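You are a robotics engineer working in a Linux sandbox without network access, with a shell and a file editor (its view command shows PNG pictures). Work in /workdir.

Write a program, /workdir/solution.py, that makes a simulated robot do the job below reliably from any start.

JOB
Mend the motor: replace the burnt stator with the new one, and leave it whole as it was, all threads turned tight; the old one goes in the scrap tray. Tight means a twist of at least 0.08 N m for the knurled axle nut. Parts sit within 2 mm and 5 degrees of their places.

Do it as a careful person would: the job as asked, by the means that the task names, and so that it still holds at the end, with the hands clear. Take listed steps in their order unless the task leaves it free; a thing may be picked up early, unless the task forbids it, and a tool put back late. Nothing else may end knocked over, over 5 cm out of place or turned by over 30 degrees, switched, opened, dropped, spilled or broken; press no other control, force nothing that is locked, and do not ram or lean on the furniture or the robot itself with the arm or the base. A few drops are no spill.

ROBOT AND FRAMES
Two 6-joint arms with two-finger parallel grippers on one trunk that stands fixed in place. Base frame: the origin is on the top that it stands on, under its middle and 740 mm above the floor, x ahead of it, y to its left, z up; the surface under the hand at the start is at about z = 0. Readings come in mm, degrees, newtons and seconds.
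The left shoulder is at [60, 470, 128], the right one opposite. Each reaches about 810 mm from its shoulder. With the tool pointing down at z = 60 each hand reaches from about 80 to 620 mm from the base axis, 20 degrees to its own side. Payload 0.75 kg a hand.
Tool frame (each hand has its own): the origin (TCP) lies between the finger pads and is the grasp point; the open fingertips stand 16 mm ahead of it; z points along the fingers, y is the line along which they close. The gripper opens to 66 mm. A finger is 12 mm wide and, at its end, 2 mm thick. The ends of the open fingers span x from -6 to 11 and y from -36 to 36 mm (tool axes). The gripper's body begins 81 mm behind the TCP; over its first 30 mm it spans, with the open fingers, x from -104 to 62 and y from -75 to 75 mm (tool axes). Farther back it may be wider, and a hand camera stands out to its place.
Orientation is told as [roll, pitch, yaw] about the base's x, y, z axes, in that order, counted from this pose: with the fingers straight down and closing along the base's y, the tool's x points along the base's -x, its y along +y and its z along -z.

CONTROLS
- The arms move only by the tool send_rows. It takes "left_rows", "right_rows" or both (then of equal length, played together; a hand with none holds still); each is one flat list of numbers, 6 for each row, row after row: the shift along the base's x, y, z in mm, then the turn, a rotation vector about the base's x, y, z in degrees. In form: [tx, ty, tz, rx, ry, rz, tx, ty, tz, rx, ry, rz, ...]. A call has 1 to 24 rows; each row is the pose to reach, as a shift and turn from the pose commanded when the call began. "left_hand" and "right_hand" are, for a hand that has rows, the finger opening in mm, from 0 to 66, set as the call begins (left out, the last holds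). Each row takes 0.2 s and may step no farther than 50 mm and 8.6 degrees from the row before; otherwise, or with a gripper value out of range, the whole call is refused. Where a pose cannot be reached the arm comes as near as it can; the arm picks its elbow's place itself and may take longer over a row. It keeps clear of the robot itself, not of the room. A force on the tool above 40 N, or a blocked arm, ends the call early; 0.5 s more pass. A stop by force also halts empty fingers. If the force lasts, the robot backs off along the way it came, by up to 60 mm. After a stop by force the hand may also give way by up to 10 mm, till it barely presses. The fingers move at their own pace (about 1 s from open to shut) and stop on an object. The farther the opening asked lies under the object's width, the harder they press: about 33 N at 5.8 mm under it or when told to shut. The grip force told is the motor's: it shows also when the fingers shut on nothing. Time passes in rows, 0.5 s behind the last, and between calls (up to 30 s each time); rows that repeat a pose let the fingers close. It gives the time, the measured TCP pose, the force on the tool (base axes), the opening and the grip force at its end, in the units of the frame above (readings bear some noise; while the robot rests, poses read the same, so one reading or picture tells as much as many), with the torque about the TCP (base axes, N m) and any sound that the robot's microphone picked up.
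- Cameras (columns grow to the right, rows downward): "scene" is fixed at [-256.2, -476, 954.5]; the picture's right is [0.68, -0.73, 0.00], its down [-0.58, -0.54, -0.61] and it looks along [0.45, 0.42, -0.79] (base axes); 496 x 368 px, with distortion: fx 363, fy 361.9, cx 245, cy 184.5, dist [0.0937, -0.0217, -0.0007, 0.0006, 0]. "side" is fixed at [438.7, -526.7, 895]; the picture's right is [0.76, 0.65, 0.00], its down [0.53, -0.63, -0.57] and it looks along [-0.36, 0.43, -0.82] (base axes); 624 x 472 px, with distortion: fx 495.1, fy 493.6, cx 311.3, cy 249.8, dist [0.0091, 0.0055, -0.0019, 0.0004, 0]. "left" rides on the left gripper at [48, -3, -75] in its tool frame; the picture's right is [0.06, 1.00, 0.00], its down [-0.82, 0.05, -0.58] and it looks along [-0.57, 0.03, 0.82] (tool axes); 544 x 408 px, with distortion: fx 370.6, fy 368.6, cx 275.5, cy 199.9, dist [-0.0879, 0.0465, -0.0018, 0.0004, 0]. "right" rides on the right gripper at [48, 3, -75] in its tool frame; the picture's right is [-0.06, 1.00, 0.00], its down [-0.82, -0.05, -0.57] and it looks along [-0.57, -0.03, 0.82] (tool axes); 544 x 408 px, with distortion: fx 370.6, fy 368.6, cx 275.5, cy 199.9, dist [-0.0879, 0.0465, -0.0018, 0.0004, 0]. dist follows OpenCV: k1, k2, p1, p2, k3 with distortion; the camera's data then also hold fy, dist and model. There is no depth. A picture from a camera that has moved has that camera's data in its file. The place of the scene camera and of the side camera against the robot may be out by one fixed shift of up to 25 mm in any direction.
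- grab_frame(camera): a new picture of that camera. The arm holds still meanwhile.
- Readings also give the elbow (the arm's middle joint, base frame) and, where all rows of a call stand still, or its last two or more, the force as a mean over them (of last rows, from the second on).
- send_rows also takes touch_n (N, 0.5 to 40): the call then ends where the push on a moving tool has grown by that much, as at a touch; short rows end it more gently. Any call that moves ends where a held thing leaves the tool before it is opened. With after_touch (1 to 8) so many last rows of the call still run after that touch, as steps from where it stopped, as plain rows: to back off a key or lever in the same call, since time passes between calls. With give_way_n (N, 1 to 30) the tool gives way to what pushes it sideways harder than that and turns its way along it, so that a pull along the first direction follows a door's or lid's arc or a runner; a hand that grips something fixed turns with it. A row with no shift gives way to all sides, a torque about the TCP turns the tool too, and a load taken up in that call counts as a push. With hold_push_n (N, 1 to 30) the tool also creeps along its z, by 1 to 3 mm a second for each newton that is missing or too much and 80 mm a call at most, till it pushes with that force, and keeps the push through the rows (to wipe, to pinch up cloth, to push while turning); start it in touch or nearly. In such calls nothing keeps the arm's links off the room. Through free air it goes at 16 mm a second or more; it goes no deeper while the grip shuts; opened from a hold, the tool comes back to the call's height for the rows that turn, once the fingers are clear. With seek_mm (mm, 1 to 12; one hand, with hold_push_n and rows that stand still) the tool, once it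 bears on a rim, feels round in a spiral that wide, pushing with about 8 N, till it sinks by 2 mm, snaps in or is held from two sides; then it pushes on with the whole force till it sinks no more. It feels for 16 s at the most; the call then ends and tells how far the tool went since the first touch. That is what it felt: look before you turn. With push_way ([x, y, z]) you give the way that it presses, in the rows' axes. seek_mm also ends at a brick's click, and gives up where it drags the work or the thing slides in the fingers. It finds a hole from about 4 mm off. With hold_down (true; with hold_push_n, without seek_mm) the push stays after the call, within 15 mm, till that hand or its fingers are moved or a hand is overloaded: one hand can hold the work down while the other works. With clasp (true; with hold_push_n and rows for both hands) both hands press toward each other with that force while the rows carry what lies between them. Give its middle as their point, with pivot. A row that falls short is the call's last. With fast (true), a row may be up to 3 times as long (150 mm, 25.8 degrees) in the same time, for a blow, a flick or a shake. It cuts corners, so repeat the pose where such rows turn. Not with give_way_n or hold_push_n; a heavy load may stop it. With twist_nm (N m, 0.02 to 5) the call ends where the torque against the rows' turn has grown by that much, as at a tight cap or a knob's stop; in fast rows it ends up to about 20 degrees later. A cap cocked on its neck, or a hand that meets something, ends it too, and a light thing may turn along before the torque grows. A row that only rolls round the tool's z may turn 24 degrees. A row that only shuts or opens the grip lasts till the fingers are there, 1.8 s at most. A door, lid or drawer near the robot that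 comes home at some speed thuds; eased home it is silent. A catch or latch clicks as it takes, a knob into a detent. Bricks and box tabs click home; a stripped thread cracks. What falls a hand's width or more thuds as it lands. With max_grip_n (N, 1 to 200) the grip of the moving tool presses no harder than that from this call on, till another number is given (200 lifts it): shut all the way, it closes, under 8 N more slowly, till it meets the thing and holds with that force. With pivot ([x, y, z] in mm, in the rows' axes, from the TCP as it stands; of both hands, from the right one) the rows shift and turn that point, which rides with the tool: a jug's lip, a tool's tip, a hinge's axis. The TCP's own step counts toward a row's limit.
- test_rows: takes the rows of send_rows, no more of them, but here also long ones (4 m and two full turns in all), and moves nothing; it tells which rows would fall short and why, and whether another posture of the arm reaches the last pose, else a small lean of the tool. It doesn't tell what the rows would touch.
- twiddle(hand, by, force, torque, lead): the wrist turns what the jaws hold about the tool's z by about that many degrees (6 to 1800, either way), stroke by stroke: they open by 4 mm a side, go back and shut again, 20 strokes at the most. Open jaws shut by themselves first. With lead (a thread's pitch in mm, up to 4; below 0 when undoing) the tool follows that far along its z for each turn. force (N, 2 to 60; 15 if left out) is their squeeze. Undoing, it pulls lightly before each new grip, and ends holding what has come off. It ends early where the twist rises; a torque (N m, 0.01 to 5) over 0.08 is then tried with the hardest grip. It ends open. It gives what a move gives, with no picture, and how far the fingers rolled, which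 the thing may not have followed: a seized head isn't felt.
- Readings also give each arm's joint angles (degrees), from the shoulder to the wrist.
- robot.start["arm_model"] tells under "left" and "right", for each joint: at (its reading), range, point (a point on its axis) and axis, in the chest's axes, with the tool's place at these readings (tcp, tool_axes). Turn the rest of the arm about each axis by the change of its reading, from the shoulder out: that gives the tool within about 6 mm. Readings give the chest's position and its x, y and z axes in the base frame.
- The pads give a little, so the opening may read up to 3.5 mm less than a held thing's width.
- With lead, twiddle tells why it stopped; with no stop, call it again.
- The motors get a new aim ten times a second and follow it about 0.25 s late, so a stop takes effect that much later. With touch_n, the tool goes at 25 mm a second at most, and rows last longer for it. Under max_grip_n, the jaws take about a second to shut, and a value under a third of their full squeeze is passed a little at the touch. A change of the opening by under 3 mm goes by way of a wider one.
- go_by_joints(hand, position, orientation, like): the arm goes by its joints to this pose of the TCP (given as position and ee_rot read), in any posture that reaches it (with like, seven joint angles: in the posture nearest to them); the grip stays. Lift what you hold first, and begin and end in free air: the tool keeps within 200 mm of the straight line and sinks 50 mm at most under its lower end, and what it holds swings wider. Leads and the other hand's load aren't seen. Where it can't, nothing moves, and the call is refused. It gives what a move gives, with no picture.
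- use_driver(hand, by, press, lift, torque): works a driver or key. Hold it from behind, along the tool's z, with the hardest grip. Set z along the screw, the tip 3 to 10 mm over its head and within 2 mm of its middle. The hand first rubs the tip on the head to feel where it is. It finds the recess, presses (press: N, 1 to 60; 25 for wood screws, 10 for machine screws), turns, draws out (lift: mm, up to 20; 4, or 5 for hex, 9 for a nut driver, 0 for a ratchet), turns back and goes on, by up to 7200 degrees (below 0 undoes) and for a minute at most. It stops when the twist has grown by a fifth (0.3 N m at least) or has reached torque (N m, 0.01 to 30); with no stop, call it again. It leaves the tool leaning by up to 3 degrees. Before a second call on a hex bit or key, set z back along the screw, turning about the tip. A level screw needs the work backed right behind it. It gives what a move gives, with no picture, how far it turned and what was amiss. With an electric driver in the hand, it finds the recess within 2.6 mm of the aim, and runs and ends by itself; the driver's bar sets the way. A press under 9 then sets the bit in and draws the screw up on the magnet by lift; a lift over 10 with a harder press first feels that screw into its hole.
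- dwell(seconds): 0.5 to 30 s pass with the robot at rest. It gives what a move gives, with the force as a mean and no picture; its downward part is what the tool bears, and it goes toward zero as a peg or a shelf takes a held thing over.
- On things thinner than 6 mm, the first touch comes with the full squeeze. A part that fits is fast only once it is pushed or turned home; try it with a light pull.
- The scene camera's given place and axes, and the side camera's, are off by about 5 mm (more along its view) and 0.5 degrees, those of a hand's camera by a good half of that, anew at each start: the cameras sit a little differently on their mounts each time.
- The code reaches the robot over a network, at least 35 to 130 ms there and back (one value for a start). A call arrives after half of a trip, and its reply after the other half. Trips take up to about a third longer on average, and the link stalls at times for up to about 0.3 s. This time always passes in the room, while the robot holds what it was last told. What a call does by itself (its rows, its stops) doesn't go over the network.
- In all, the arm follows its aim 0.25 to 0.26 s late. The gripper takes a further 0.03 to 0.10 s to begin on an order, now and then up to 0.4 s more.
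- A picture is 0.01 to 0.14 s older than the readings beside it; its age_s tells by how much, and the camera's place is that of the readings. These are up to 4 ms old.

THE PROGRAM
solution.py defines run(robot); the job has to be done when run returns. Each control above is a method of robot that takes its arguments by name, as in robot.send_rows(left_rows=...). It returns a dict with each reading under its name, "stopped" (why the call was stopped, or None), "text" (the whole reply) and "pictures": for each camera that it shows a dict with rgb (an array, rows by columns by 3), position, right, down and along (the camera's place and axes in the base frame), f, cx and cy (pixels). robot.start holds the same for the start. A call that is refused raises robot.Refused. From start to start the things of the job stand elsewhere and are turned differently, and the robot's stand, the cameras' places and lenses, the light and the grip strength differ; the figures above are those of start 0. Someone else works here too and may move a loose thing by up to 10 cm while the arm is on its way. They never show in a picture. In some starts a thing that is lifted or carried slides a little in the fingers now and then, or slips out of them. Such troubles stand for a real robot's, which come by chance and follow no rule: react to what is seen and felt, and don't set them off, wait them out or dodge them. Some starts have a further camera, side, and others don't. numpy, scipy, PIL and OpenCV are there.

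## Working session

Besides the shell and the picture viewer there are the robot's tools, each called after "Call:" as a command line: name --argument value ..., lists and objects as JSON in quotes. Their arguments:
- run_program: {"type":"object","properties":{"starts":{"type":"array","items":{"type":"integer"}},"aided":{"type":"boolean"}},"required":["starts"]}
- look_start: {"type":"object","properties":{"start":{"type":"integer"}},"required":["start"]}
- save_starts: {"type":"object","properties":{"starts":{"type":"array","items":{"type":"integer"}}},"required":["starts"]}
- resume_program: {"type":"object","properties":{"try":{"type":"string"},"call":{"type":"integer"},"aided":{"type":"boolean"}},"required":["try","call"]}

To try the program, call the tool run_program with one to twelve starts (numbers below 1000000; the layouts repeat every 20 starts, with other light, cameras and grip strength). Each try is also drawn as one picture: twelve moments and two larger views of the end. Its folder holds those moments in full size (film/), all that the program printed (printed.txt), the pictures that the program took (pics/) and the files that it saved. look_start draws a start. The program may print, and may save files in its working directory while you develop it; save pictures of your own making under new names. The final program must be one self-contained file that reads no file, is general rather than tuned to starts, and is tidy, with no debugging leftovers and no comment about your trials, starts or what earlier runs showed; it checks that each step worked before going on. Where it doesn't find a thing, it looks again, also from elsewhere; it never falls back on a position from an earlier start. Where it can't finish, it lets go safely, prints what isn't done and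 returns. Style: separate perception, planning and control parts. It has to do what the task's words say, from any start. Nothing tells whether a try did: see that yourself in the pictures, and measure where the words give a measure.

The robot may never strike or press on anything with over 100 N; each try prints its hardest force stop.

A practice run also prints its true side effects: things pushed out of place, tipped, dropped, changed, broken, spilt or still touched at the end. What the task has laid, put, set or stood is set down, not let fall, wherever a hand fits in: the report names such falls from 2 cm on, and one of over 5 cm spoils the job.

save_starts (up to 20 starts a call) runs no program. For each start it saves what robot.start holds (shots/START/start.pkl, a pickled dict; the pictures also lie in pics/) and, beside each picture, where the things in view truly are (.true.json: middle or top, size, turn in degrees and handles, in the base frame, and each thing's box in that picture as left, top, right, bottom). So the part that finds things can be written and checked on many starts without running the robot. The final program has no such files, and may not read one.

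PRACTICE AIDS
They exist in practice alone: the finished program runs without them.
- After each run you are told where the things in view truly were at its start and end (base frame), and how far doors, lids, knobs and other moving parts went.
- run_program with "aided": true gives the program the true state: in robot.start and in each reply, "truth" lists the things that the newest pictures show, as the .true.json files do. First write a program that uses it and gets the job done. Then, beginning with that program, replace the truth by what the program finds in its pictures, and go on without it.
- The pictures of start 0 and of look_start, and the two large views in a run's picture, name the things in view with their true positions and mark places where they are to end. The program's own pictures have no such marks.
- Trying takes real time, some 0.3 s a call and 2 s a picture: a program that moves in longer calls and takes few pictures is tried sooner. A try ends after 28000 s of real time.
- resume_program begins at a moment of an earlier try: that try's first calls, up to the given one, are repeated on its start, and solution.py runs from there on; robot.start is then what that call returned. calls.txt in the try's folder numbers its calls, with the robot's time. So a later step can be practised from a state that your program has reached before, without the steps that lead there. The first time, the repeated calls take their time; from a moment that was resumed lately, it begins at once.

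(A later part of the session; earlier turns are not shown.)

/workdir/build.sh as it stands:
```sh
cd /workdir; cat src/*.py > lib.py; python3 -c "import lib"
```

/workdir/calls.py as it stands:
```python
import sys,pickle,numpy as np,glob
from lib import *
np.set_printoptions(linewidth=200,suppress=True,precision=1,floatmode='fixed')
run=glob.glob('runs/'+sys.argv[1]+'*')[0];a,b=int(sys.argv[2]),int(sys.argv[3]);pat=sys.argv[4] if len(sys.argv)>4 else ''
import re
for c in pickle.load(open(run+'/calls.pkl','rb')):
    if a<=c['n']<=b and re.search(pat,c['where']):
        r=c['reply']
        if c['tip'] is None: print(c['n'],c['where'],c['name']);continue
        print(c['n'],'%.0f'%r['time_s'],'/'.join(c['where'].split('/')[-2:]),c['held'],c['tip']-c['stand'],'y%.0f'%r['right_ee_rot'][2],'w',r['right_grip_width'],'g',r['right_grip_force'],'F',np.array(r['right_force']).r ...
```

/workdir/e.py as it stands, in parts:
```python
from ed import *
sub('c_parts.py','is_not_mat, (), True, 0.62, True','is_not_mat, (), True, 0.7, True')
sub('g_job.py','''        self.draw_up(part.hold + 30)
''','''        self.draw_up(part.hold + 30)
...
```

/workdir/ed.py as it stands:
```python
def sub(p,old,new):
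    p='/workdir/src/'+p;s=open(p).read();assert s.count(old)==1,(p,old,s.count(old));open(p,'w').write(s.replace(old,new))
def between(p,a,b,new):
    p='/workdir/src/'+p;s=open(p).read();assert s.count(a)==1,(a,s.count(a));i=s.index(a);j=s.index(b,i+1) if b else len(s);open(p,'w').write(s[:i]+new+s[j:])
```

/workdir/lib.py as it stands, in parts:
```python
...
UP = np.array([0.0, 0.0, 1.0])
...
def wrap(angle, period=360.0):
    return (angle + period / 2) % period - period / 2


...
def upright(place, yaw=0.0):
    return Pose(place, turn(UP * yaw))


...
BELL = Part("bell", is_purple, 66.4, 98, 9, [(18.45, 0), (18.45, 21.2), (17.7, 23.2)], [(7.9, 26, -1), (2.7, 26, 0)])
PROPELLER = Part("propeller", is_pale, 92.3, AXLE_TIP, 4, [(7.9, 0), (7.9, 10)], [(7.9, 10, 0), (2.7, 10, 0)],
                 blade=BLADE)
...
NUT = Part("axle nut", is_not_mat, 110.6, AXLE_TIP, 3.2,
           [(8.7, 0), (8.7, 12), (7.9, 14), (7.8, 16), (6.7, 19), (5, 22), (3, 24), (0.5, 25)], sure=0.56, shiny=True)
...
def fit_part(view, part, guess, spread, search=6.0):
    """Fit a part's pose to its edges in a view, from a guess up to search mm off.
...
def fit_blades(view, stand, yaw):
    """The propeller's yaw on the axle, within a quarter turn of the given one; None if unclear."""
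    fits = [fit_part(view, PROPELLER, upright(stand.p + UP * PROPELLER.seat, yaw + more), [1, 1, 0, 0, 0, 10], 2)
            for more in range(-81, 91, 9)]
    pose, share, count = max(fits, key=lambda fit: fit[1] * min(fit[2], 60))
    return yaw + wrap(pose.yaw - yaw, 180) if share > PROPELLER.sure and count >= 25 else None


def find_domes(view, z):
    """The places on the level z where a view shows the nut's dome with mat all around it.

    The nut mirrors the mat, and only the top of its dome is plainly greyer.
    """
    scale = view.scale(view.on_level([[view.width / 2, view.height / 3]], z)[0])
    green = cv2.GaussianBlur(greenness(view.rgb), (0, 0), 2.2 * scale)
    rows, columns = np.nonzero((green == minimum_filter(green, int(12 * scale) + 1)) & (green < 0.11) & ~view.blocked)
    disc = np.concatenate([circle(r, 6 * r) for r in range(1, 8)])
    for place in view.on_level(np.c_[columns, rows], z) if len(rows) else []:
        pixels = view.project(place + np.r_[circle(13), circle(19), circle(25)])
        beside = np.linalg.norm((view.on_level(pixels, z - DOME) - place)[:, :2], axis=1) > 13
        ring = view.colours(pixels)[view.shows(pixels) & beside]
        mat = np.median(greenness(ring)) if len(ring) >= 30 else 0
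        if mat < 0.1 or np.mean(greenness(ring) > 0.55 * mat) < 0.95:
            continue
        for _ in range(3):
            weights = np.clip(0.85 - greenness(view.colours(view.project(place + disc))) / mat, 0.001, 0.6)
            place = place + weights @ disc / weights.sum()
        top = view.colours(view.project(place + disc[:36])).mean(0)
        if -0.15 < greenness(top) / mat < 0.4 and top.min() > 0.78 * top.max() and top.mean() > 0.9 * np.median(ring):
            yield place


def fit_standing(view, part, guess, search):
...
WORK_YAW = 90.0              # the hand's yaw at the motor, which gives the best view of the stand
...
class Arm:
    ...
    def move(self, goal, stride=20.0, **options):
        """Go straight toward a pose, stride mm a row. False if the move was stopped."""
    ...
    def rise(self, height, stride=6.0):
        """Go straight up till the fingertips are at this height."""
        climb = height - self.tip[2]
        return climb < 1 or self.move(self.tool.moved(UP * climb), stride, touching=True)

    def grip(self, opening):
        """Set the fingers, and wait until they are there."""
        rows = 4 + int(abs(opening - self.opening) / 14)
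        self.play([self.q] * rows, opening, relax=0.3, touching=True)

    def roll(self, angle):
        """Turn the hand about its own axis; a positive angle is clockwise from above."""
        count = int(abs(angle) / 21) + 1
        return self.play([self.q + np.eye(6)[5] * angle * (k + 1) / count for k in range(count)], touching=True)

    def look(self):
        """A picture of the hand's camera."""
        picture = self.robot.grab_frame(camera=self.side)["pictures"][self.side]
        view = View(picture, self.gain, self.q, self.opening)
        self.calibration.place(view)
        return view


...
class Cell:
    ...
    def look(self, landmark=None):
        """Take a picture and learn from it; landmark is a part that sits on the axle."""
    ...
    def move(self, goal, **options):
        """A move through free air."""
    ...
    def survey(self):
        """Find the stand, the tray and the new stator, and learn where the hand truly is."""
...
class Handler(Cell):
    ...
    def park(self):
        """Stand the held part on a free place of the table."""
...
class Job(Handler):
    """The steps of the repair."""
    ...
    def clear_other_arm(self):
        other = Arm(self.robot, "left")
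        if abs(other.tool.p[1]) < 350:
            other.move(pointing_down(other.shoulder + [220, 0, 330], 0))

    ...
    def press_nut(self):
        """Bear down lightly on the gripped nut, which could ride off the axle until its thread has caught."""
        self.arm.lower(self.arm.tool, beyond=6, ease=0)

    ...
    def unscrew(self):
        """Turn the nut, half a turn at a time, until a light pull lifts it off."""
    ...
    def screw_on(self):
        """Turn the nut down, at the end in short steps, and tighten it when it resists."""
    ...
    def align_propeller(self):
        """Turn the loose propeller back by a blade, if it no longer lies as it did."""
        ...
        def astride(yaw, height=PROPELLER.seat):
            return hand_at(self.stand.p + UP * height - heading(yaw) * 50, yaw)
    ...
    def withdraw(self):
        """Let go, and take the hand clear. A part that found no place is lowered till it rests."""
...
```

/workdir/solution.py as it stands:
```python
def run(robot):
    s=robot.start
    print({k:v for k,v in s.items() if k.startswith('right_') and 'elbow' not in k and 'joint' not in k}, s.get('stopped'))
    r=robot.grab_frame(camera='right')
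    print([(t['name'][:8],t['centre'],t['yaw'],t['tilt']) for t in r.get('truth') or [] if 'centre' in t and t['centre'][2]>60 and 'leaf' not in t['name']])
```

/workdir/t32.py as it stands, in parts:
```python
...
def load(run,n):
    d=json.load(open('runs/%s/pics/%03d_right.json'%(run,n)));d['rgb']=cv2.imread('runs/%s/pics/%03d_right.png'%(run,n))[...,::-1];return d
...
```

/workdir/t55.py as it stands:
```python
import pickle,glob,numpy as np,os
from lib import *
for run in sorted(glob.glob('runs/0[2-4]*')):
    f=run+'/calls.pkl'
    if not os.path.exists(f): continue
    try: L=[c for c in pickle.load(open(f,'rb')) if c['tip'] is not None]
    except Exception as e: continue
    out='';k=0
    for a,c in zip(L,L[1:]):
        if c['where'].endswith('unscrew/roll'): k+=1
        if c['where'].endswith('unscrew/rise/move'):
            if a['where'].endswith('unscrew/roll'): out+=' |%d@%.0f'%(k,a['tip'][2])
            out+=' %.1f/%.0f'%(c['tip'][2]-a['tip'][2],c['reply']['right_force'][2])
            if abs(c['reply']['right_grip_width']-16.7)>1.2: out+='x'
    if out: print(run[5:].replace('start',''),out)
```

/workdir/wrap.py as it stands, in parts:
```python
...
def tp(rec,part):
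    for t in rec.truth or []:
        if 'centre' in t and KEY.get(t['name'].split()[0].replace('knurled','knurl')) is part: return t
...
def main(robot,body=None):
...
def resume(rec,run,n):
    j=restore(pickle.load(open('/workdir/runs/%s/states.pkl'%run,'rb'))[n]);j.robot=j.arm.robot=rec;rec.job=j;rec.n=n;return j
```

```bash
cd /workdir && grep -n "^def fit_part" -A40 lib.py && grep -n "^def fit_seated" -A14 lib.py && cat > t57.py <<'EOF'
import pickle,glob,numpy as np,os,time
from lib import *
sets=[]
for run in sorted(glob.glob('runs/0[2-4]*')):
    if run<'runs/028' or not os.path.exists(run+'/log.pkl'): continue
    for L in pickle.load(open(run+'/log.pkl','rb')):
        if 'align_propeller' in L['tag']:
            t=[t for t in L['truth'] if t['name'].startswith('long')]
            sets.append((run[5:],L['view'],L['stand'],t[0]['yaw']))
pickle.dump(sets,open('blades.pkl','wb'))
for name,v,stand,ty in sets:
    v.rgb=v.rgb.astype(np.float32);y0=90+wrap(ty-90,180);out=''
    t0=time.process_time()
    for d in (0,1.5,3,4.5,6,9,-3,-4.5):
        p,share,count=fit_part(v,PROPELLER,upright(stand.p+UP*PROPELLER.seat,y0+d),[1,1,0,0,0,10],2)
        out+=' %5.1f/%.2f/%d'%(wrap(p.yaw-y0,180),share,count)
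    print(name,out,'%.2f'%((time.process_time()-t0)/8))
print(PROPELLER.sure)
EOF
python3 t57.py
```

```text
614:def fit_part(view, part, guess, spread, search=6.0):
615-    """Fit a part's pose to its edges in a view, from a guess up to search mm off.
616-
617-    spread is how far each of the pose's six numbers may stray.
618-    Returns the pose, the share of its visible edges that were found, and their count.
619-    """
620-    spread = np.maximum(np.array(spread, float), 1e-3)
621-    middle = guess.apply(UP * part.height / 2)
622-    shift = best_shift(view, part, guess, search * view.scale(middle))
623-    pixel, J = jacobian(lambda step: view.project(middle + step), np.zeros(3))
624-    x = np.r_[spread[:3] * np.linalg.pinv(J * spread[:3]).dot(shift), 0, 0, 0]
625-    centre = Pose(UP * part.height / 2)
626-
627-    def pose_at(step):
628-        return (guess @ centre).nudged(step) @ centre.inverse()
629-
630-    for reach in (6, 4, 3, 2):
631-        pose = pose_at(x)
632-        points, normals, tinted = part.edges(view, pose)
633-        pixels = view.project(pose.apply(points))
634-        found, edges = find_edges(view, pixels, normals, reach, part.judge(tinted), gap=2)
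635-        if found.sum() < 12:
636-            return guess, 0.0, 0
637-
638-        def residuals(step):
639-            return ((view.project(pose_at(step).apply(points)) - edges) * normals).sum(1)[found]
640-        x, _, r = robust_fit(residuals, x, prior_of(*spread), max(reach / 2.2, 1.0), 1.0)
641-    good = np.count_nonzero(np.abs(r) < 1.0)
642-    return pose_at(x), good / max(np.count_nonzero(view.shows(pixels, 6)), 1), good
643-
644-
645-def fit_seated(view, part, stand, z, yaw):
646-    """A part that sits on the axle at about the height z, or None."""
647-    pose, share, count = fit_part(view, part, upright(stand.p + UP * z, yaw),
648-                                  [3, 3, 0, 0, 0, 10 * (part is PROPELLER)], search=4)
649-    return pose if share > part.sure and count >= 25 else None
650-
651-
652-def fit_blades(view, stand, yaw):
653-    """The propeller's yaw on the axle, within a quarter turn of the given one; None if unclear."""
654-    fits = [fit_part(view, PROPELLER, upright(stand.p + UP * PROPELLER.seat, yaw + more), [1, 1, 0, 0, 0, 10], 2)
645:def fit_seated(view, part, stand, z, yaw):
646-    """A part that sits on the axle at about the height z, or None."""
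647-    pose, share, count = fit_part(view, part, upright(stand.p + UP * z, yaw),
648-                                  [3, 3, 0, 0, 0, 10 * (part is PROPELLER)], search=4)
649-    return pose if share > part.sure and count >= 25 else None
650-
651-
652-def fit_blades(view, stand, yaw):
653-    """The propeller's yaw on the axle, within a quarter turn of the given one; None if unclear."""
654-    fits = [fit_part(view, PROPELLER, upright(stand.p + UP * PROPELLER.seat, yaw + more), [1, 1, 0, 0, 0, 10], 2)
655-            for more in range(-81, 91, 9)]
656-    pose, share, count = max(fits, key=lambda fit: fit[1] * min(fit[2], 60))
657-    return yaw + wrap(pose.yaw - yaw, 180) if share > PROPELLER.sure and count >= 25 else None
658-
659-
028_start74   -0.5/0.64/212  -0.5/0.63/210  -0.5/0.64/214   4.4/0.33/112   4.9/0.36/122   9.5/0.39/131  -2.5/0.42/141  -2.6/0.43/144 0.07
028_start81    0.2/0.59/198   0.2/0.58/195   0.2/0.57/193   3.5/0.31/105   7.6/0.33/111   8.5/0.32/109  -2.6/0.36/122  -3.5/0.31/103 0.07
028_start82    0.1/0.66/219   0.1/0.66/219   0.1/0.66/222   0.1/0.64/214   3.8/0.33/109  10.3/0.33/109   0.1/0.65/216  -1.5/0.34/112 0.07
029_start85   -0.0/0.60/201  -0.0/0.60/199   0.7/0.47/157   1.2/0.38/126   4.9/0.32/105   9.7/0.30/101  -1.2/0.31/103  -3.5/0.32/106 0.07
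029_start86   -0.2/0.66/218  -0.2/0.66/218   1.2/0.32/106   0.7/0.41/137   3.7/0.32/105   9.7/0.35/118  -0.2/0.65/217  -0.2/0.66/218 0.07
029_start87   -0.4/0.64/213  -0.4/0.64/213   0.3/0.41/136   0.8/0.41/135   4.2/0.36/119   8.5/0.30/101  -1.1/0.39/130  -1.8/0.35/118 0.07
029_start88   -0.1/0.59/197  -0.1/0.59/197   1.8/0.33/111   2.5/0.30/100   4.1/0.29/97   9.4/0.37/123  -2.1/0.39/130  -3.7/0.34/113 0.07
029_start89    0.4/0.68/226   0.4/0.68/225   0.4/0.67/223   0.4/0.68/226   2.5/0.33/109  10.4/0.41/137   0.4/0.68/226  -3.7/0.42/141 0.08
029_start90   -0.2/0.55/184  -0.2/0.56/187   0.3/0.46/152   2.3/0.28/95   3.3/0.33/111  10.5/0.35/116  -0.2/0.55/185  -2.1/0.26/88 0.07
029_start91   -0.7/0.58/194   0.5/0.37/122   0.1/0.39/132   2.3/0.30/100   3.9/0.33/111   9.2/0.26/88  -2.6/0.33/110  -2.5/0.33/109 0.07
029_start93   -0.1/0.58/191  -0.1/0.58/192  -0.0/0.55/181   2.7/0.33/110   3.3/0.35/116   9.8/0.34/113  -1.6/0.40/134  -0.1/0.55/184 0.07
029_start94   -0.0/0.59/195  -0.0/0.62/205  -0.0/0.59/195   0.1/0.54/180   3.1/0.33/108   9.8/0.29/98  -0.1/0.55/182  -0.0/0.58/192 0.07
029_start98    0.6/0.62/206   0.6/0.62/206   0.6/0.62/207   2.3/0.22/75   4.2/0.28/93   9.2/0.30/101   0.6/0.60/202  -0.9/0.33/110 0.08
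034_start0    0.2/0.61/206   0.2/0.62/209   0.2/0.62/207   0.3/0.62/209   4.8/0.31/105   9.7/0.34/115  -0.3/0.44/147  -5.0/0.32/108 0.07
035_start10   -0.3/0.60/202  -0.2/0.60/200  -0.3/0.60/202   0.6/0.40/132   2.9/0.37/123   9.9/0.33/112  -1.2/0.43/144  -2.2/0.36/121 0.07
035_start5    0.3/0.64/214   0.3/0.64/214   0.3/0.64/213   1.0/0.40/133   4.9/0.28/95   9.1/0.32/107  -1.4/0.37/125  -1.0/0.41/136 0.07
040_start88   -0.1/0.58/192  -0.1/0.58/193   2.2/0.32/108   2.8/0.34/113   3.8/0.31/103   9.6/0.34/113  -2.4/0.40/132  -2.6/0.44/146 0.07
043_start114   -0.7/0.65/218  -0.7/0.64/215  -0.7/0.56/189   3.5/0.27/91   7.1/0.35/116  10.3/0.32/109  -3.0/0.38/128  -3.2/0.40/132 0.05
044_start114   -0.7/0.64/213  -0.7/0.65/216  -0.7/0.64/215   1.2/0.33/111   7.0/0.35/117   9.3/0.39/129  -0.7/0.65/216  -0.7/0.68/227 0.05
046_start129    0.9/0.60/201   0.9/0.60/201   0.9/0.60/201   1.6/0.39/130   3.7/0.35/116   8.9/0.29/96  -0.9/0.40/135  -4.7/0.35/118 0.06
0.5
```

```bash
cd /workdir && cat > t58.py <<'EOF'
import pickle,numpy as np
from lib import *
from multiprocessing import Pool
def f(s):
    name,v,stand,ty=s
    v.rgb=v.rgb.astype(np.float32);y0=90+wrap(ty-90,180);R=[]
    for d in range(-89,90,2):
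        p,share,count=fit_part(v,PROPELLER,upright(stand.p+UP*PROPELLER.seat,y0+d),[1,1,0,0,0,10],2)
        R.append((d,wrap(p.yaw-y0,180),share,count))
    R=np.array(R);bad=R[np.abs(R[:,1])>1.5];good=R[np.abs(R[:,0])<2]
    b=bad[np.argmax(bad[:,2])]
    return name,good[:,2].round(2),b.round(2)
with Pool(4) as p:
    for r in p.map(f,pickle.load(open('blades.pkl','rb'))): print(*r)
EOF
python3 t58.py; cat runs/029_start87/steps.txt | tail -8
```

```text
028_start74 [0.64 0.64] [ -3.    -2.53   0.42 141.  ]
028_start81 [0.58 0.59] [ -3.    -2.59   0.36 122.  ]
028_start82 [0.66 0.66] [89.   88.05  0.38 99.  ]
029_start85 [0.6 0.6] [ 87.    86.91   0.38 100.  ]
029_start86 [0.66 0.66] [ 11.     9.77   0.37 122.  ]
029_start87 [0.64 0.63] [ -7.    -6.11   0.36 119.  ]
029_start88 [0.59 0.59] [-29.   -28.29   0.39 131.  ]
029_start89 [0.68 0.68] [ 15.    15.26   0.43 143.  ]
029_start90 [0.55 0.56] [-45.   -44.71   0.35 115.  ]
029_start91 [0.55 0.56] [-35.   -33.73   0.36 121.  ]
029_start93 [0.57 0.57] [ -3.    -1.62   0.4  134.  ]
029_start94 [0.47 0.62] [ -5.    -1.74   0.37 124.  ]
029_start98 [0.61 0.61] [  5.     2.02   0.36 121.  ]
034_start0 [0.62 0.61] [ 49.    46.91   0.35 112.  ]
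035_start10 [0.6 0.6] [ -5.    -3.85   0.38 126.  ]
035_start5 [0.64 0.64] [-45.   -45.05   0.37 121.  ]
040_start88 [0.58 0.58] [ -3.    -2.38   0.4  132.  ]
043_start114 [0.65 0.65] [ -7.    -6.04   0.41 136.  ]
044_start114 [0.64 0.64] [ -7.    -6.23   0.4  134.  ]
046_start129 [0.38 0.6 ] [-23.   -23.41   0.36 121.  ]
pick_up thrust bearing n406 t496 hold [ 2.6  0.2 17.4] lean 0.4 err [-2.2  0.7 -0.7] tilt [0.2 0. ] w 16.6
   lower rest -0.6 off [0.3 0.1] F [-1.9 -6.8 -0.9]
put_on  n429 t518 hold [ 2.8  0.2 17.4] lean 0.9 err [ 0.4  0.5 -0.9] tilt [0.7 0. ] w 16.6
   lower rest 0.9 off [ 0.8 -0.1] F [-0.4 -0.6  5.7]
pick_up axle nut n449 t539 hold [ 1.4  0.  19.9] lean 0.1 err [-2.   1.  -0.6] tilt [0.3 0. ] w 16.3
   lower rest -1.5 off [ 0.  -0.3] F [-0.5 -1.7  0.3]
put_on  n463 t553 hold [ 0.8  0.1 19.2] lean 1.7 err [-0.1 -0.1 -1. ] tilt [1.8 0. ] w 16.3
screw_on  n563 t708
```

```bash
cd /workdir && python3 - <<'EOF'
from ed import *
between('c_parts.py','def fit_blades(view, stand, yaw):','def find_domes','''def fit_blades(view, stand, yaw):
    """The propeller's yaw on the axle, within a quarter turn of the given one; None if unclear."""
    for more in sorted(np.arange(-90, 90, 1.5), key=abs):
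        guess = upright(stand.p + UP * PROPELLER.seat, yaw + more)
        pose, share, count = fit_part(view, PROPELLER, guess, [1, 1, 0, 0, 0, 10], search=2)
        if share > PROPELLER.sure and count >= 25:
            return yaw + wrap(pose.yaw - yaw, 180)
    return None


''')
sub('g_job.py','''        for _ in range(3):
            arm.grip(46)
            arm.rise(150)
            self.move(astride(WORK_YAW, 155))
            yaw = fit_blades(self.look(BELL), self.stand, self.blade_yaw)
            if yaw is None or abs(yaw - self.blade_yaw) < 2.5:
                return
''','''        for aside in (0, 15, -15, 0, 30):
            arm.grip(46)
            arm.rise(150)
            self.move(astride(WORK_YAW + aside, 155))
            yaw = fit_blades(self.look(BELL), self.stand, self.blade_yaw)
            if yaw is None:
                continue
            if abs(yaw - self.blade_yaw) < 2.5:
                return
''')
EOF
sh build.sh; cat > al_exp.py <<'EOF'
import sys; sys.path.insert(0,'/workdir')
import wrap as W,numpy as np,json,lib
from lib import *
def body(rec):
    j=W.resume(rec,'029_start87',463);arm=j.arm;arm.fell_short=False;j.width=NUT.width;j.ground.once_bare=j.ground.bare.copy();j.empty_twists=[0.0]
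    ofb=lib.fit_blades
    def fb(*a):
        y=ofb(*a);t=W.tp(rec,PROPELLER);print('fit',y,'true',t['yaw'],'n',rec.n);return y
    lib.fit_blades=fb
    j.held=None;j.press_nut();arm.roll(90);j.align_propeller()
    true=j.blade_yaw
    for d in (6,-5,25,-4):
        j.blade_yaw=true+d;print('goal',j.blade_yaw);j.align_propeller()
    j.blade_yaw=true;print('goal',true);j.align_propeller()
    j.screw_on();j.withdraw()
def run(robot): W.main(robot,body)
EOF
cp al_exp.py solution.py
```

```text
(no output)
```

Call:
resume_program --try "029_start87" --call 463 --aided true

```text
start 87: the program ran to its end; ended at 869 s after 253 calls; force stops 0; side effects: none; picture: runs/055_start87/film.png
truly, at the start (base frame, mm): new stator middle [173.0, -133.0, 10.0], turned -32.0 degrees; purple motor bell middle [158.0, -20.0, 80.0], turned -90.0 degrees; long white propeller middle [158.0, -20.0, 98.0], turned -90.0 degrees; red thrust bearing middle [158.0, -20.0, 107.0], turned -90.0 degrees; knurled axle nut middle [158.0, -20.0, 124.0], turned -90.0 degrees; burnt stator middle [158.0, -20.0, 76.0], turned -90.0 degrees; scrap tray top [145.0, -246.0, 4.0], turned -44.0 degrees; scrap tray middle [145.0, -246.0, 12.0], turned -44.0 degrees; duct tape middle [533.0, 410.0, 24.0], turned -60.0 degrees; leaflet middle [385.0, -28.0, 133.0], turned -83.0 degrees; ruler middle [563.0, -430.0, 2.0], turned -84.0 degrees
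truly, at the end (base frame, mm): new stator middle [158.0, -20.0, 76.0], turned 103.0 degrees; purple motor bell middle [158.0, -20.0, 80.0], turned -92.0 degrees; long white propeller middle [158.0, -20.0, 98.0], turned -92.0 degrees; red thrust bearing middle [158.0, -20.0, 107.0], turned -96.0 degrees; knurled axle nut middle [158.0, -20.0, 124.0], turned -14.0 degrees; burnt stator middle [146.0, -248.0, 14.0], turned -90.0 degrees; scrap tray top [146.0, -246.0, 4.0], turned -44.0 degrees; leaflet middle [385.0, -28.0, 133.0], turned -83.0 degrees; scrap tray middle [146.0, -246.0, 12.0], turned -44.0 degrees; duct tape middle [533.0, 410.0, 24.0], turned -60.0 degrees
fit 93.63120657423516 true -86.0 n 470
fit 92.49235257412863 true -87.0 n 481
fit 90.7148209496126 true -89.0 n 493
goal 95.90357773868406
fit 90.73361112702631 true -89.0 n 496
fit 93.85060592372956 true -86.0 n 510
goal 84.90357773868406
fit 93.84561309134712 true -86.0 n 513
fit 87.78402311875429 true -92.0 n 525
fit 87.3335988702835 true -93.0 n 538
goal 114.90357773868406
fit 87.31119297758305 true -93.0 n 541
fit 114.13897058762944 true -66.0 n 554
goal 85.90357773868406
fit 114.1167778197286 true -66.0 n 557
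fit 86.50050235860111 true -93.0 n 571
goal 89.90357773868406
fit 86.49108441502774 true -93.0 n 574
fit 88.25233084825561 true -92.0 n 586
the axle nut is tight, at 0.19 N m
nut {'centre': [158.0, -20.0, 124.0], 'yaw': -14.0, 'tilt': 0}
END n716 t868 pics 16 cpu 11
```

```bash
cd /workdir && cat > un_exp.py <<'EOF'
import sys; sys.path.insert(0,'/workdir')
import wrap as W,numpy as np
from lib import *
def body(rec):
    j=Job(rec);j.clear_other_arm();j.survey()
    try: j.unscrew();j.park()
    except Trouble as t: print(t)
def run(robot): W.main(robot,body)
EOF
cp un_exp.py solution.py
```

```text
(no output)
```

Call:
run_program --starts '[44,52,54,129,137,76]' --aided true

```text
start 44: the program ran to its end; ended at 202 s after 137 calls; force stops 0; side effects: none; picture: runs/056_start44/film.png
truly, at the start (base frame, mm): new stator middle [197.0, -103.0, 10.0], turned 152.0 degrees; purple motor bell middle [158.0, 30.0, 80.0], turned -90.0 degrees; long white propeller middle [158.0, 30.0, 98.0], turned -90.0 degrees; red thrust bearing middle [158.0, 30.0, 107.0], turned -90.0 degrees; knurled axle nut middle [158.0, 30.0, 124.0], turned -90.0 degrees; scrap tray top [179.0, -254.0, 4.0], turned -80.0 degrees; duct tape middle [533.0, 460.0, 24.0], turned -60.0 degrees; scrap tray middle [179.0, -254.0, 12.0], turned -80.0 degrees; ruler middle [563.0, -380.0, 2.0], turned -84.0 degrees; leaflet middle [387.0, 87.0, 133.0], turned -96.0 degrees
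truly, at the end (base frame, mm): new stator middle [197.0, -103.0, 10.0], turned 152.0 degrees; purple motor bell middle [158.0, 30.0, 80.0], turned -90.0 degrees; long white propeller middle [158.0, 30.0, 98.0], turned -90.0 degrees; red thrust bearing middle [158.0, 30.0, 107.0], turned -90.0 degrees; knurled axle nut middle [75.0, -263.0, 12.0], turned -168.0 degrees; scrap tray top [179.0, -254.0, 4.0], turned -80.0 degrees; scrap tray middle [179.0, -254.0, 12.0], turned -80.0 degrees; duct tape middle [533.0, 460.0, 24.0], turned -60.0 degrees; leaflet middle [387.0, 87.0, 133.0], turned -96.0 degrees
nut {'centre': [75.0, -263.0, 12.0], 'yaw': -168.0, 'tilt': 0}
END n137 t202 pics 17 cpu 7

start 52: the program ran to its end; ended at 222 s after 155 calls; force stops 0; side effects: none; picture: runs/056_start52/film.png
truly, at the start (base frame, mm): new stator middle [87.0, -179.0, 10.0], turned 132.0 degrees; purple motor bell middle [158.0, 30.0, 80.0], turned -90.0 degrees; long white propeller middle [158.0, 30.0, 98.0], turned -90.0 degrees; knurled axle nut middle [158.0, 30.0, 124.0], turned -90.0 degrees; scrap tray top [223.0, -194.0, 4.0], turned 72.0 degrees; scrap tray middle [223.0, -194.0, 12.0], turned 72.0 degrees; duct tape middle [533.0, 460.0, 24.0], turned -60.0 degrees; leaflet middle [408.0, 115.0, 133.0], turned -92.0 degrees
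truly, at the end (base frame, mm): new stator middle [87.0, -179.0, 10.0], turned 132.0 degrees; purple motor bell middle [158.0, 30.0, 80.0], turned -90.0 degrees; long white propeller middle [158.0, 30.0, 98.0], turned -90.0 degrees; red thrust bearing middle [158.0, 30.0, 107.0], turned -90.0 degrees; knurled axle nut middle [108.0, -246.0, 12.0], turned -15.0 degrees; scrap tray top [223.0, -194.0, 4.0], turned 72.0 degrees; scrap tray middle [223.0, -194.0, 12.0], turned 72.0 degrees; duct tape middle [533.0, 460.0, 24.0], turned -60.0 degrees; leaflet middle [408.0, 115.0, 133.0], turned -92.0 degrees
nut {'centre': [108.0, -246.0, 12.0], 'yaw': -15.0, 'tilt': 0}
END n155 t221 pics 17 cpu 7

start 54: the program ran to its end; ended at 208 s after 150 calls; force stops 0; side effects: none; picture: runs/056_start54/film.png
truly, at the start (base frame, mm): new stator middle [197.0, -117.0, 10.0], turned -111.0 degrees; purple motor bell middle [158.0, 30.0, 80.0], turned -90.0 degrees; long white propeller middle [158.0, 30.0, 98.0], turned -90.0 degrees; red thrust bearing middle [158.0, 30.0, 107.0], turned -90.0 degrees; knurled axle nut middle [158.0, 30.0, 124.0], turned -90.0 degrees; scrap tray top [140.0, -248.0, 4.0], turned -94.0 degrees; duct tape middle [533.0, 460.0, 24.0], turned -60.0 degrees; scrap tray middle [140.0, -248.0, 12.0], turned -94.0 degrees; ruler middle [563.0, -380.0, 2.0], turned -84.0 degrees; leaflet middle [419.0, 30.0, 133.0], turned -102.0 degrees
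truly, at the end (base frame, mm): new stator middle [197.0, -117.0, 10.0], turned -111.0 degrees; purple motor bell middle [158.0, 30.0, 80.0], turned -90.0 degrees; long white propeller middle [158.0, 30.0, 98.0], turned -90.0 degrees; red thrust bearing middle [158.0, 30.0, 107.0], turned -90.0 degrees; knurled axle nut middle [317.0, -304.0, 12.0], turned -13.0 degrees; scrap tray top [140.0, -248.0, 4.0], turned -94.0 degrees; scrap tray middle [140.0, -248.0, 12.0], turned -94.0 degrees; ruler middle [563.0, -380.0, 2.0], turned -84.0 degrees; duct tape middle [533.0, 460.0, 24.0], turned -60.0 degrees; leaflet middle [419.0, 30.0, 133.0], turned -102.0 degrees
nut {'centre': [317.0, -304.0, 12.0], 'yaw': -13.0, 'tilt': 0}
END n150 t208 pics 17 cpu 7

start 129: the program ran to its end; ended at 211 s after 150 calls; force stops 0; side effects: none; picture: runs/056_start129/film.png
truly, at the start (base frame, mm): new stator middle [219.0, -99.0, 10.0], turned 89.0 degrees; purple motor bell middle [158.0, 30.0, 80.0], turned -90.0 degrees; long white propeller middle [158.0, 30.0, 98.0], turned -90.0 degrees; red thrust bearing middle [158.0, 30.0, 107.0], turned -90.0 degrees; knurled axle nut middle [158.0, 30.0, 124.0], turned -90.0 degrees; scrap tray top [132.0, -189.0, 4.0], turned -177.0 degrees; leaflet middle [377.0, -69.0, 133.0], turned -81.0 degrees; duct tape middle [533.0, 460.0, 24.0], turned -60.0 degrees; scrap tray middle [132.0, -189.0, 12.0], turned -177.0 degrees; ruler middle [563.0, -380.0, 2.0], turned -84.0 degrees
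truly, at the end (base frame, mm): new stator middle [219.0, -99.0, 10.0], turned 89.0 degrees; purple motor bell middle [158.0, 30.0, 80.0], turned -90.0 degrees; long white propeller middle [158.0, 30.0, 98.0], turned -90.0 degrees; red thrust bearing middle [158.0, 30.0, 107.0], turned -90.0 degrees; knurled axle nut middle [154.0, -294.0, 12.0], turned -31.0 degrees; scrap tray top [132.0, -189.0, 4.0], turned -177.0 degrees; scrap tray middle [132.0, -189.0, 12.0], turned -177.0 degrees; duct tape middle [533.0, 460.0, 24.0], turned -60.0 degrees; leaflet middle [377.0, -69.0, 133.0], turned -81.0 degrees; ruler middle [563.0, -380.0, 2.0], turned -84.0 degrees
nut {'centre': [154.0, -294.0, 12.0], 'yaw': -31.0, 'tilt': 0}
END n150 t211 pics 17 cpu 7

start 137: the program ran to its end; ended at 222 s after 150 calls; force stops 0; side effects: none; picture: runs/056_start137/film.png
truly, at the start (base frame, mm): new stator middle [190.0, -70.0, 10.0], turned 149.0 degrees; purple motor bell middle [108.0, 30.0, 80.0], turned -90.0 degrees; long white propeller middle [108.0, 30.0, 98.0], turned -90.0 degrees; red thrust bearing middle [108.0, 30.0, 107.0], turned -90.0 degrees; knurled axle nut middle [108.0, 30.0, 124.0], turned -90.0 degrees; scrap tray top [136.0, -252.0, 4.0], turned -144.0 degrees; duct tape middle [483.0, 460.0, 24.0], turned -60.0 degrees; scrap tray middle [136.0, -252.0, 12.0], turned -144.0 degrees; ruler middle [513.0, -380.0, 2.0], turned -84.0 degrees; leaflet middle [400.0, 52.0, 133.0], turned -84.0 degrees
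truly, at the end (base frame, mm): new stator middle [190.0, -70.0, 10.0], turned 149.0 degrees; purple motor bell middle [108.0, 30.0, 80.0], turned -90.0 degrees; long white propeller middle [108.0, 30.0, 98.0], turned -90.0 degrees; red thrust bearing middle [108.0, 30.0, 107.0], turned -90.0 degrees; knurled axle nut middle [271.0, -220.0, 12.0], turned -14.0 degrees; scrap tray top [136.0, -252.0, 4.0], turned -144.0 degrees; scrap tray middle [136.0, -252.0, 12.0], turned -144.0 degrees; duct tape middle [483.0, 460.0, 24.0], turned -60.0 degrees; ruler middle [513.0, -380.0, 2.0], turned -84.0 degrees; leaflet middle [400.0, 52.0, 133.0], turned -84.0 degrees
nut {'centre': [271.0, -220.0, 12.0], 'yaw': -14.0, 'tilt': 0}
END n150 t222 pics 17 cpu 7

start 76: the program ran to its end; ended at 214 s after 156 calls; force stops 0; side effects: none; picture: runs/056_start76/film.png
truly, at the start (base frame, mm): new stator middle [137.0, -117.0, 10.0], turned -112.0 degrees; purple motor bell middle [108.0, 30.0, 80.0], turned -90.0 degrees; long white propeller middle [108.0, 30.0, 98.0], turned -90.0 degrees; red thrust bearing middle [108.0, 30.0, 107.0], turned -90.0 degrees; knurled axle nut middle [108.0, 30.0, 124.0], turned -90.0 degrees; burnt stator middle [108.0, 30.0, 76.0], turned -90.0 degrees; scrap tray top [285.0, -250.0, 4.0], turned -113.0 degrees; scrap tray middle [285.0, -250.0, 12.0], turned -113.0 degrees; duct tape middle [483.0, 460.0, 24.0], turned -60.0 degrees; ruler middle [513.0, -380.0, 2.0], turned -84.0 degrees
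truly, at the end (base frame, mm): new stator middle [137.0, -117.0, 10.0], turned -112.0 degrees; purple motor bell middle [108.0, 30.0, 80.0], turned -90.0 degrees; long white propeller middle [108.0, 30.0, 98.0], turned -90.0 degrees; red thrust bearing middle [108.0, 30.0, 107.0], turned -90.0 degrees; knurled axle nut middle [107.0, -226.0, 12.0], turned -31.0 degrees; burnt stator middle [108.0, 30.0, 76.0], turned -90.0 degrees; scrap tray top [285.0, -250.0, 4.0], turned -113.0 degrees; scrap tray middle [285.0, -250.0, 12.0], turned -113.0 degrees; duct tape middle [483.0, 460.0, 24.0], turned -60.0 degrees; leaflet middle [364.0, 89.0, 133.0], turned -76.0 degrees; ruler middle [513.0, -380.0, 2.0], turned -84.0 degrees
nut {'centre': [107.0, -226.0, 12.0], 'yaw': -31.0, 'tilt': 0}
END n156 t214 pics 17 cpu 7
```

```bash
cd /workdir && sed -e "s#runs/0\[2-4\]\*#runs/056*#; s#unscrew/rise/move#pull_nut/rise/move#" t55.py > t59.py && python3 t59.py && python3 calls.py 056_start52 85 150
```

```text
056_129  |9@118 3.0/-17 |10@118 3.3/-17 |11@118 3.4/-17 |12@121 2.8/-16 |13@121 2.6/-6 6.9/-6
056_137  |9@119 4.8/-24 |10@118 4.5/-23 |11@120 3.5/-23 |12@118 3.9/-24 |13@120 10.5/-6
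056_44  |9@118 0.0/-24 |10@118 0.1/-20 |11@118 1.9/-25 |12@119 5.5/-7 7.8/-8
056_52  |9@119 4.7/-24 |10@119 2.9/-25 |11@119 0.5/-22 |12@119 0.3/-21 |13@119 6.2/-8 7.8/-8
056_54  |9@117 0.7/-21 |10@120 0.2/-18 |11@120 1.1/-27 |12@120 1.1/-27 |13@119 5.2/-7 6.9/-7
056_76  |9@119 5.4/-19 |10@119 4.7/-15 |11@120 4.8/-19 |12@120 4.3/-14 |13@120 4.5/-7 7.3/-6
85 128 settle/creep  [ -0.5  -0.5 117.6] y1 w 28.6 g 0.0 F [-1 -9 -1] T -0.01 
86 130 grip_nut/grip  [ -0.4  -0.7 117.5] y1 w 16.7 g 30.8 F [ -2 -14 -10] T -0.02 
87 132 unscrew/roll  [  0.6  -0.3 118.0] y-179 w 16.7 g 30.6 F [-2 -2  0] T 0.0 
88 134 grip_nut/grip  [  1.1  -0.4 118.1] y-178 w 28.6 g 0.1 F [-1 -5 -4] T 0.03 
89 137 grip_nut/roll  [ -2.9  -0.7 118.3] y2 w 28.6 g 0.1 F [ -3 -11  -5] T 0.0 
90 138 settle/creep  [ -0.7  -0.2 118.8] y1 w 28.6 g 0.1 F [ 0 -3  0] T 0.0 
91 139 grip_nut/grip  [ -0.4  -0.3 118.8] y1 w 16.4 g 31.5 F [ -2 -11  -4] T 0.02 
92 142 unscrew/roll  [  0.5  -0.3 119.2] y-179 w 16.3 g 31.3 F [ -4 -15  -5] T 0.04 
93 143 rise/move  [  0.3  -0.3 123.9] y-178 w 16.6 g 31.0 F [ -6 -18 -24] T 0.04 
94 144 lower/creep  [  0.4  -0.4 124.1] y-178 w 16.8 g 31.5 F [ 4 19  7] T 0.01 
95 144 lower/creep  [  0.4  -0.4 124.0] y-178 w 16.3 g 31.3 F [ 3 17  8] T 0.03 
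96 145 lower/creep  [  0.4  -0.4 123.9] y-179 w 16.4 g 31.4 F [ 2 14 12] T -0.01 
97 146 lower/ease  [  0.4  -0.4 123.9] y-179 w 16.2 g 31.3 F [ 0  0 -2] T 0.05 
98 148 grip_nut/grip  [ -0.5  -0.3 123.9] y-179 w 28.6 g 0.1 F [0 0 0] T 0.02 
99 150 grip_nut/roll  [ -4.9  -0.8 124.3] y2 w 28.6 g 0.1 F [-2 -7 -5] T -0.01 
100 151 settle/creep  [ -2.3   0.8 120.5] y1 w 28.6 g 0.1 F [ 0 -2  4] T 0.01 
101 152 settle/creep  [ -1.2   1.2 118.0] y1 w 28.6 g 0.0 F [2 6 4] T -0.05 
102 153 settle/creep  [ -1.1  -0.9 118.0] y1 w 28.6 g 0.0 F [ -2 -10  -3] T -0.02 
103 154 settle/creep  [ -0.7   0.9 118.1] y1 w 28.6 g 0.1 F [1 3 1] T 0.01 
104 156 grip_nut/grip  [ -0.7  -0.5 118.1] y1 w 16.7 g 31.0 F [ -3 -10  -1] T 0.0 
105 158 unscrew/roll  [  0.6  -0.5 118.6] y-179 w 16.7 g 30.9 F [-1  0  3] T -0.06 
106 159 rise/move  [  0.4  -0.4 121.5] y-179 w 16.4 g 31.0 F [ -4 -16 -25] T 0.1 
107 160 lower/creep  [  0.5  -0.4 121.7] y-179 w 16.4 g 30.8 F [ 4 19  5] T 0.04 
108 161 lower/creep  [  0.5  -0.5 121.6] y-179 w 16.4 g 30.9 F [ 3 17  9] T 0.05 
109 162 lower/creep  [  0.5  -0.5 121.4] y-179 w 16.4 g 31.1 F [ 1 15 14] T 0.0 
110 163 lower/ease  [  0.5  -0.5 121.4] y-179 w 16.4 g 30.9 F [0 4 1] T 0.02 
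111 164 grip_nut/grip  [ -0.2  -0.1 120.3] y-179 w 28.8 g 0.1 F [2 5 1] T -0.02 
112 167 grip_nut/roll  [ -4.1  -1.3 121.4] y2 w 28.8 g 0.1 F [ -3 -14  -5] T 0.03 
113 168 settle/creep  [ -1.6   0.5 119.2] y1 w 28.8 g 0.0 F [ -3 -20  -5] T 0.07 
114 170 grip_nut/grip  [ -1.0  -0.3 119.5] y1 w 16.4 g 30.4 F [ -2 -14  -4] T 0.0 
115 172 unscrew/roll  [  0.7  -0.5 119.4] y-180 w 16.4 g 31.1 F [-1  0  1] T -0.02 
116 173 rise/move  [  0.6  -0.4 119.9] y-179 w 16.7 g 31.2 F [ -4 -17 -22] T 0.06 
117 174 lower/creep  [  0.8  -0.4 120.1] y-179 w 16.7 g 30.9 F [ 4 20  8] T 0.05 
118 175 lower/creep  [  0.8  -0.4 119.9] y-179 w 16.7 g 31.3 F [ 3 17 10] T 0.05 
119 176 lower/creep  [  0.8  -0.4 120.0] y-180 w 16.7 g 31.6 F [ -3 -10   6] T 0.0 
120 177 lower/creep  [  0.9  -0.4 119.9] y-180 w 16.7 g 30.2 F [-1 -2 14] T -0.01 
121 178 lower/ease  [  0.8  -0.4 119.9] y-180 w 16.7 g 30.7 F [0 9 6] T -0.01 
122 179 grip_nut/grip  [  0.1  -0.4 119.8] y-180 w 28.4 g 0.1 F [-2 -8 -4] T 0.0 
123 182 grip_nut/roll  [ -3.8  -1.2 120.0] y2 w 28.4 g 0.0 F [ -3 -14  -5] T 0.0 
124 183 settle/creep  [ -1.3  -0.1 118.7] y1 w 28.4 g 0.0 F [ -3 -19  -5] T 0.0 
125 185 grip_nut/grip  [ -0.7  -0.6 118.7] y1 w 16.3 g 30.9 F [ -3 -10   0] T 0.0 
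126 188 unscrew/roll  [  0.7  -0.4 119.0] y-179 w 16.3 g 31.0 F [-1  2  2] T -0.05 
127 189 rise/move  [  0.5  -0.4 119.3] y-179 w 16.7 g 30.9 F [ -4 -16 -21] T 0.03 
128 190 lower/creep  [  0.6  -0.5 119.2] y-179 w 16.3 g 30.6 F [ 5 20  4] T -0.04 
129 190 lower/creep  [  0.6  -0.5 119.1] y-179 w 16.2 g 30.8 F [ 4 18 11] T -0.02 
130 191 lower/creep  [  0.7  -0.5 118.9] y-179 w 16.2 g 31.2 F [ 3 12 14] T 0.05 
131 192 lower/ease  [  0.7  -0.5 118.9] y-179 w 16.2 g 30.8 F [1 5 5] T 0.0 
132 193 grip_nut/grip  [ -0.1  -0.3 118.9] y-179 w 28.5 g 0.1 F [-2 -7 -4] T -0.03 
133 196 grip_nut/roll  [ -3.5  -0.0 119.1] y1 w 28.5 g 0.1 F [0 2 1] T -0.01 
134 197 settle/creep  [ -1.3  -0.5 119.6] y2 w 28.5 g 0.0 F [ -3 -19  -4] T -0.02 
135 199 grip_nut/grip  [ -0.5  -0.4 119.3] y2 w 16.2 g 31.2 F [ 0  1 -1] T 0.01 
136 202 unscrew/roll  [  0.8   0.0 119.3] y-179 w 16.2 g 30.9 F [-1  0  1] T 0.0 
137 203 rise/move  [  1.7   0.1 125.5] y-178 w 16.2 g 30.5 F [-1 -5 -8] T 0.0 
138 204 rise/move  [  1.6   0.5 133.3] y-179 w 16.2 g 31.2 F [-2 -4 -8] T 0.03 
139 205 rise/move axle n [  1.0   0.1 143.5] y-179 w 16.2 g 31.2 F [ -3 -20  -7] T -0.03 
140 unscrew/draw_up/look/look grab_frame
141 206 move/move axle n [  0.3   0.5 164.1] y-179 w 16.2 g 30.7 F [ -4 -22  -7] T -0.01 
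142 210 move/move axle n [ -49.3 -306.2  165.3] y91 w 16.2 g 31.2 F [ 1 10  3] T 0.05 
143 211 move/move axle n [ -49.3 -306.2  163.4] y91 w 16.2 g 30.8 F [-1 -7 -5] T 0.02 
144 park/look/look grab_frame
145 213 move/move axle n [ -49.5 -277.0   36.8] y91 w 16.2 g 31.0 F [1 1 6] T -0.07 
146 park/set_down/look/look grab_frame
147 214 glide/move axle n [ -49.1 -277.2   20.6] y92 w 16.2 g 30.9 F [-1  2  6] T -0.09 
148 215 glide/move axle n [ -48.7 -277.4   11.1] y92 w 16.2 g 30.8 F [-1  2  6] T -0.11 
149 216 lower/creep axle n [ -48.0 -277.1    7.3] y92 w 16.2 g 30.8 F [-1 -1  5] T -0.04 
150 217 lower/creep axle n [ -47.8 -276.2    5.5] y92 w 16.2 g 30.4 F [ 0 -4 15] T -0.02 
```

```bash
cd /workdir && sh build.sh && diff lib.py bak/lib_11.py; awk 'length>120' lib.py | wc -l; python3 -c "import ast;ast.parse(open('lib.py').read())" && cp lib.py bak/lib_12.py && cp lib.py solution.py && cmp lib.py solution.py && echo ready
```

```text
654,659c654,657
<     for more in sorted(np.arange(-90, 90, 1.5), key=abs):
<         guess = upright(stand.p + UP * PROPELLER.seat, yaw + more)
<         pose, share, count = fit_part(view, PROPELLER, guess, [1, 1, 0, 0, 0, 10], search=2)
<         if share > PROPELLER.sure and count >= 25:
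<             return yaw + wrap(pose.yaw - yaw, 180)
<     return None
---
>     fits = [fit_part(view, PROPELLER, upright(stand.p + UP * PROPELLER.seat, yaw + more), [1, 1, 0, 0, 0, 10], 2)
>             for more in range(-81, 91, 9)]
>     pose, share, count = max(fits, key=lambda fit: fit[1] * min(fit[2], 60))
>     return yaw + wrap(pose.yaw - yaw, 180) if share > PROPELLER.sure and count >= 25 else None
1807,1820d1804
<     def pull_nut(self):
<         """Pull lightly at the gripped nut; True if it comes along. If it resists, the hand goes back down."""
<         arm, start = self.arm, self.arm.tool
<         for climb in (6, 8, 10, 12):
<             arm.rise(arm.tip[2] + climb)
<             if not self.holds_nut():
<                 return False
<             if arm.force[2] < -12:
<                 break
<             if arm.tool.p[2] > start.p[2] + 8:
<                 return True
<         arm.lower(start, beyond=2)
<         return False
< 
1829c1813,1819
<             if self.strokes >= THREAD_STROKES - 3 and self.holds_nut() and self.pull_nut():
---
>             if self.strokes < THREAD_STROKES - 3 or not self.holds_nut():
>                 continue
>             height = arm.tip[2]
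>             arm.rise(height + 6)
>             if arm.tip[2] > height + 2.5 and arm.force[2] > -12 and self.holds_nut():
>                 arm.rise(arm.tip[2] + 8, stride=4)
>             if arm.tip[2] > height + 8 and self.holds_nut():
1834a1825
>             arm.ease(1.0)
1881c1872
<         for aside in (0, 15, -15, 0, 30):
---
>         for _ in range(3):
1884c1875
<             self.move(astride(WORK_YAW + aside, 155))
---
>             self.move(astride(WORK_YAW, 155))
1886,1888c1877
<             if yaw is None:
<                 continue
<             if abs(yaw - self.blade_yaw) < 2.5:
---
>             if yaw is None or abs(yaw - self.blade_yaw) < 2.5:
0
ready
```

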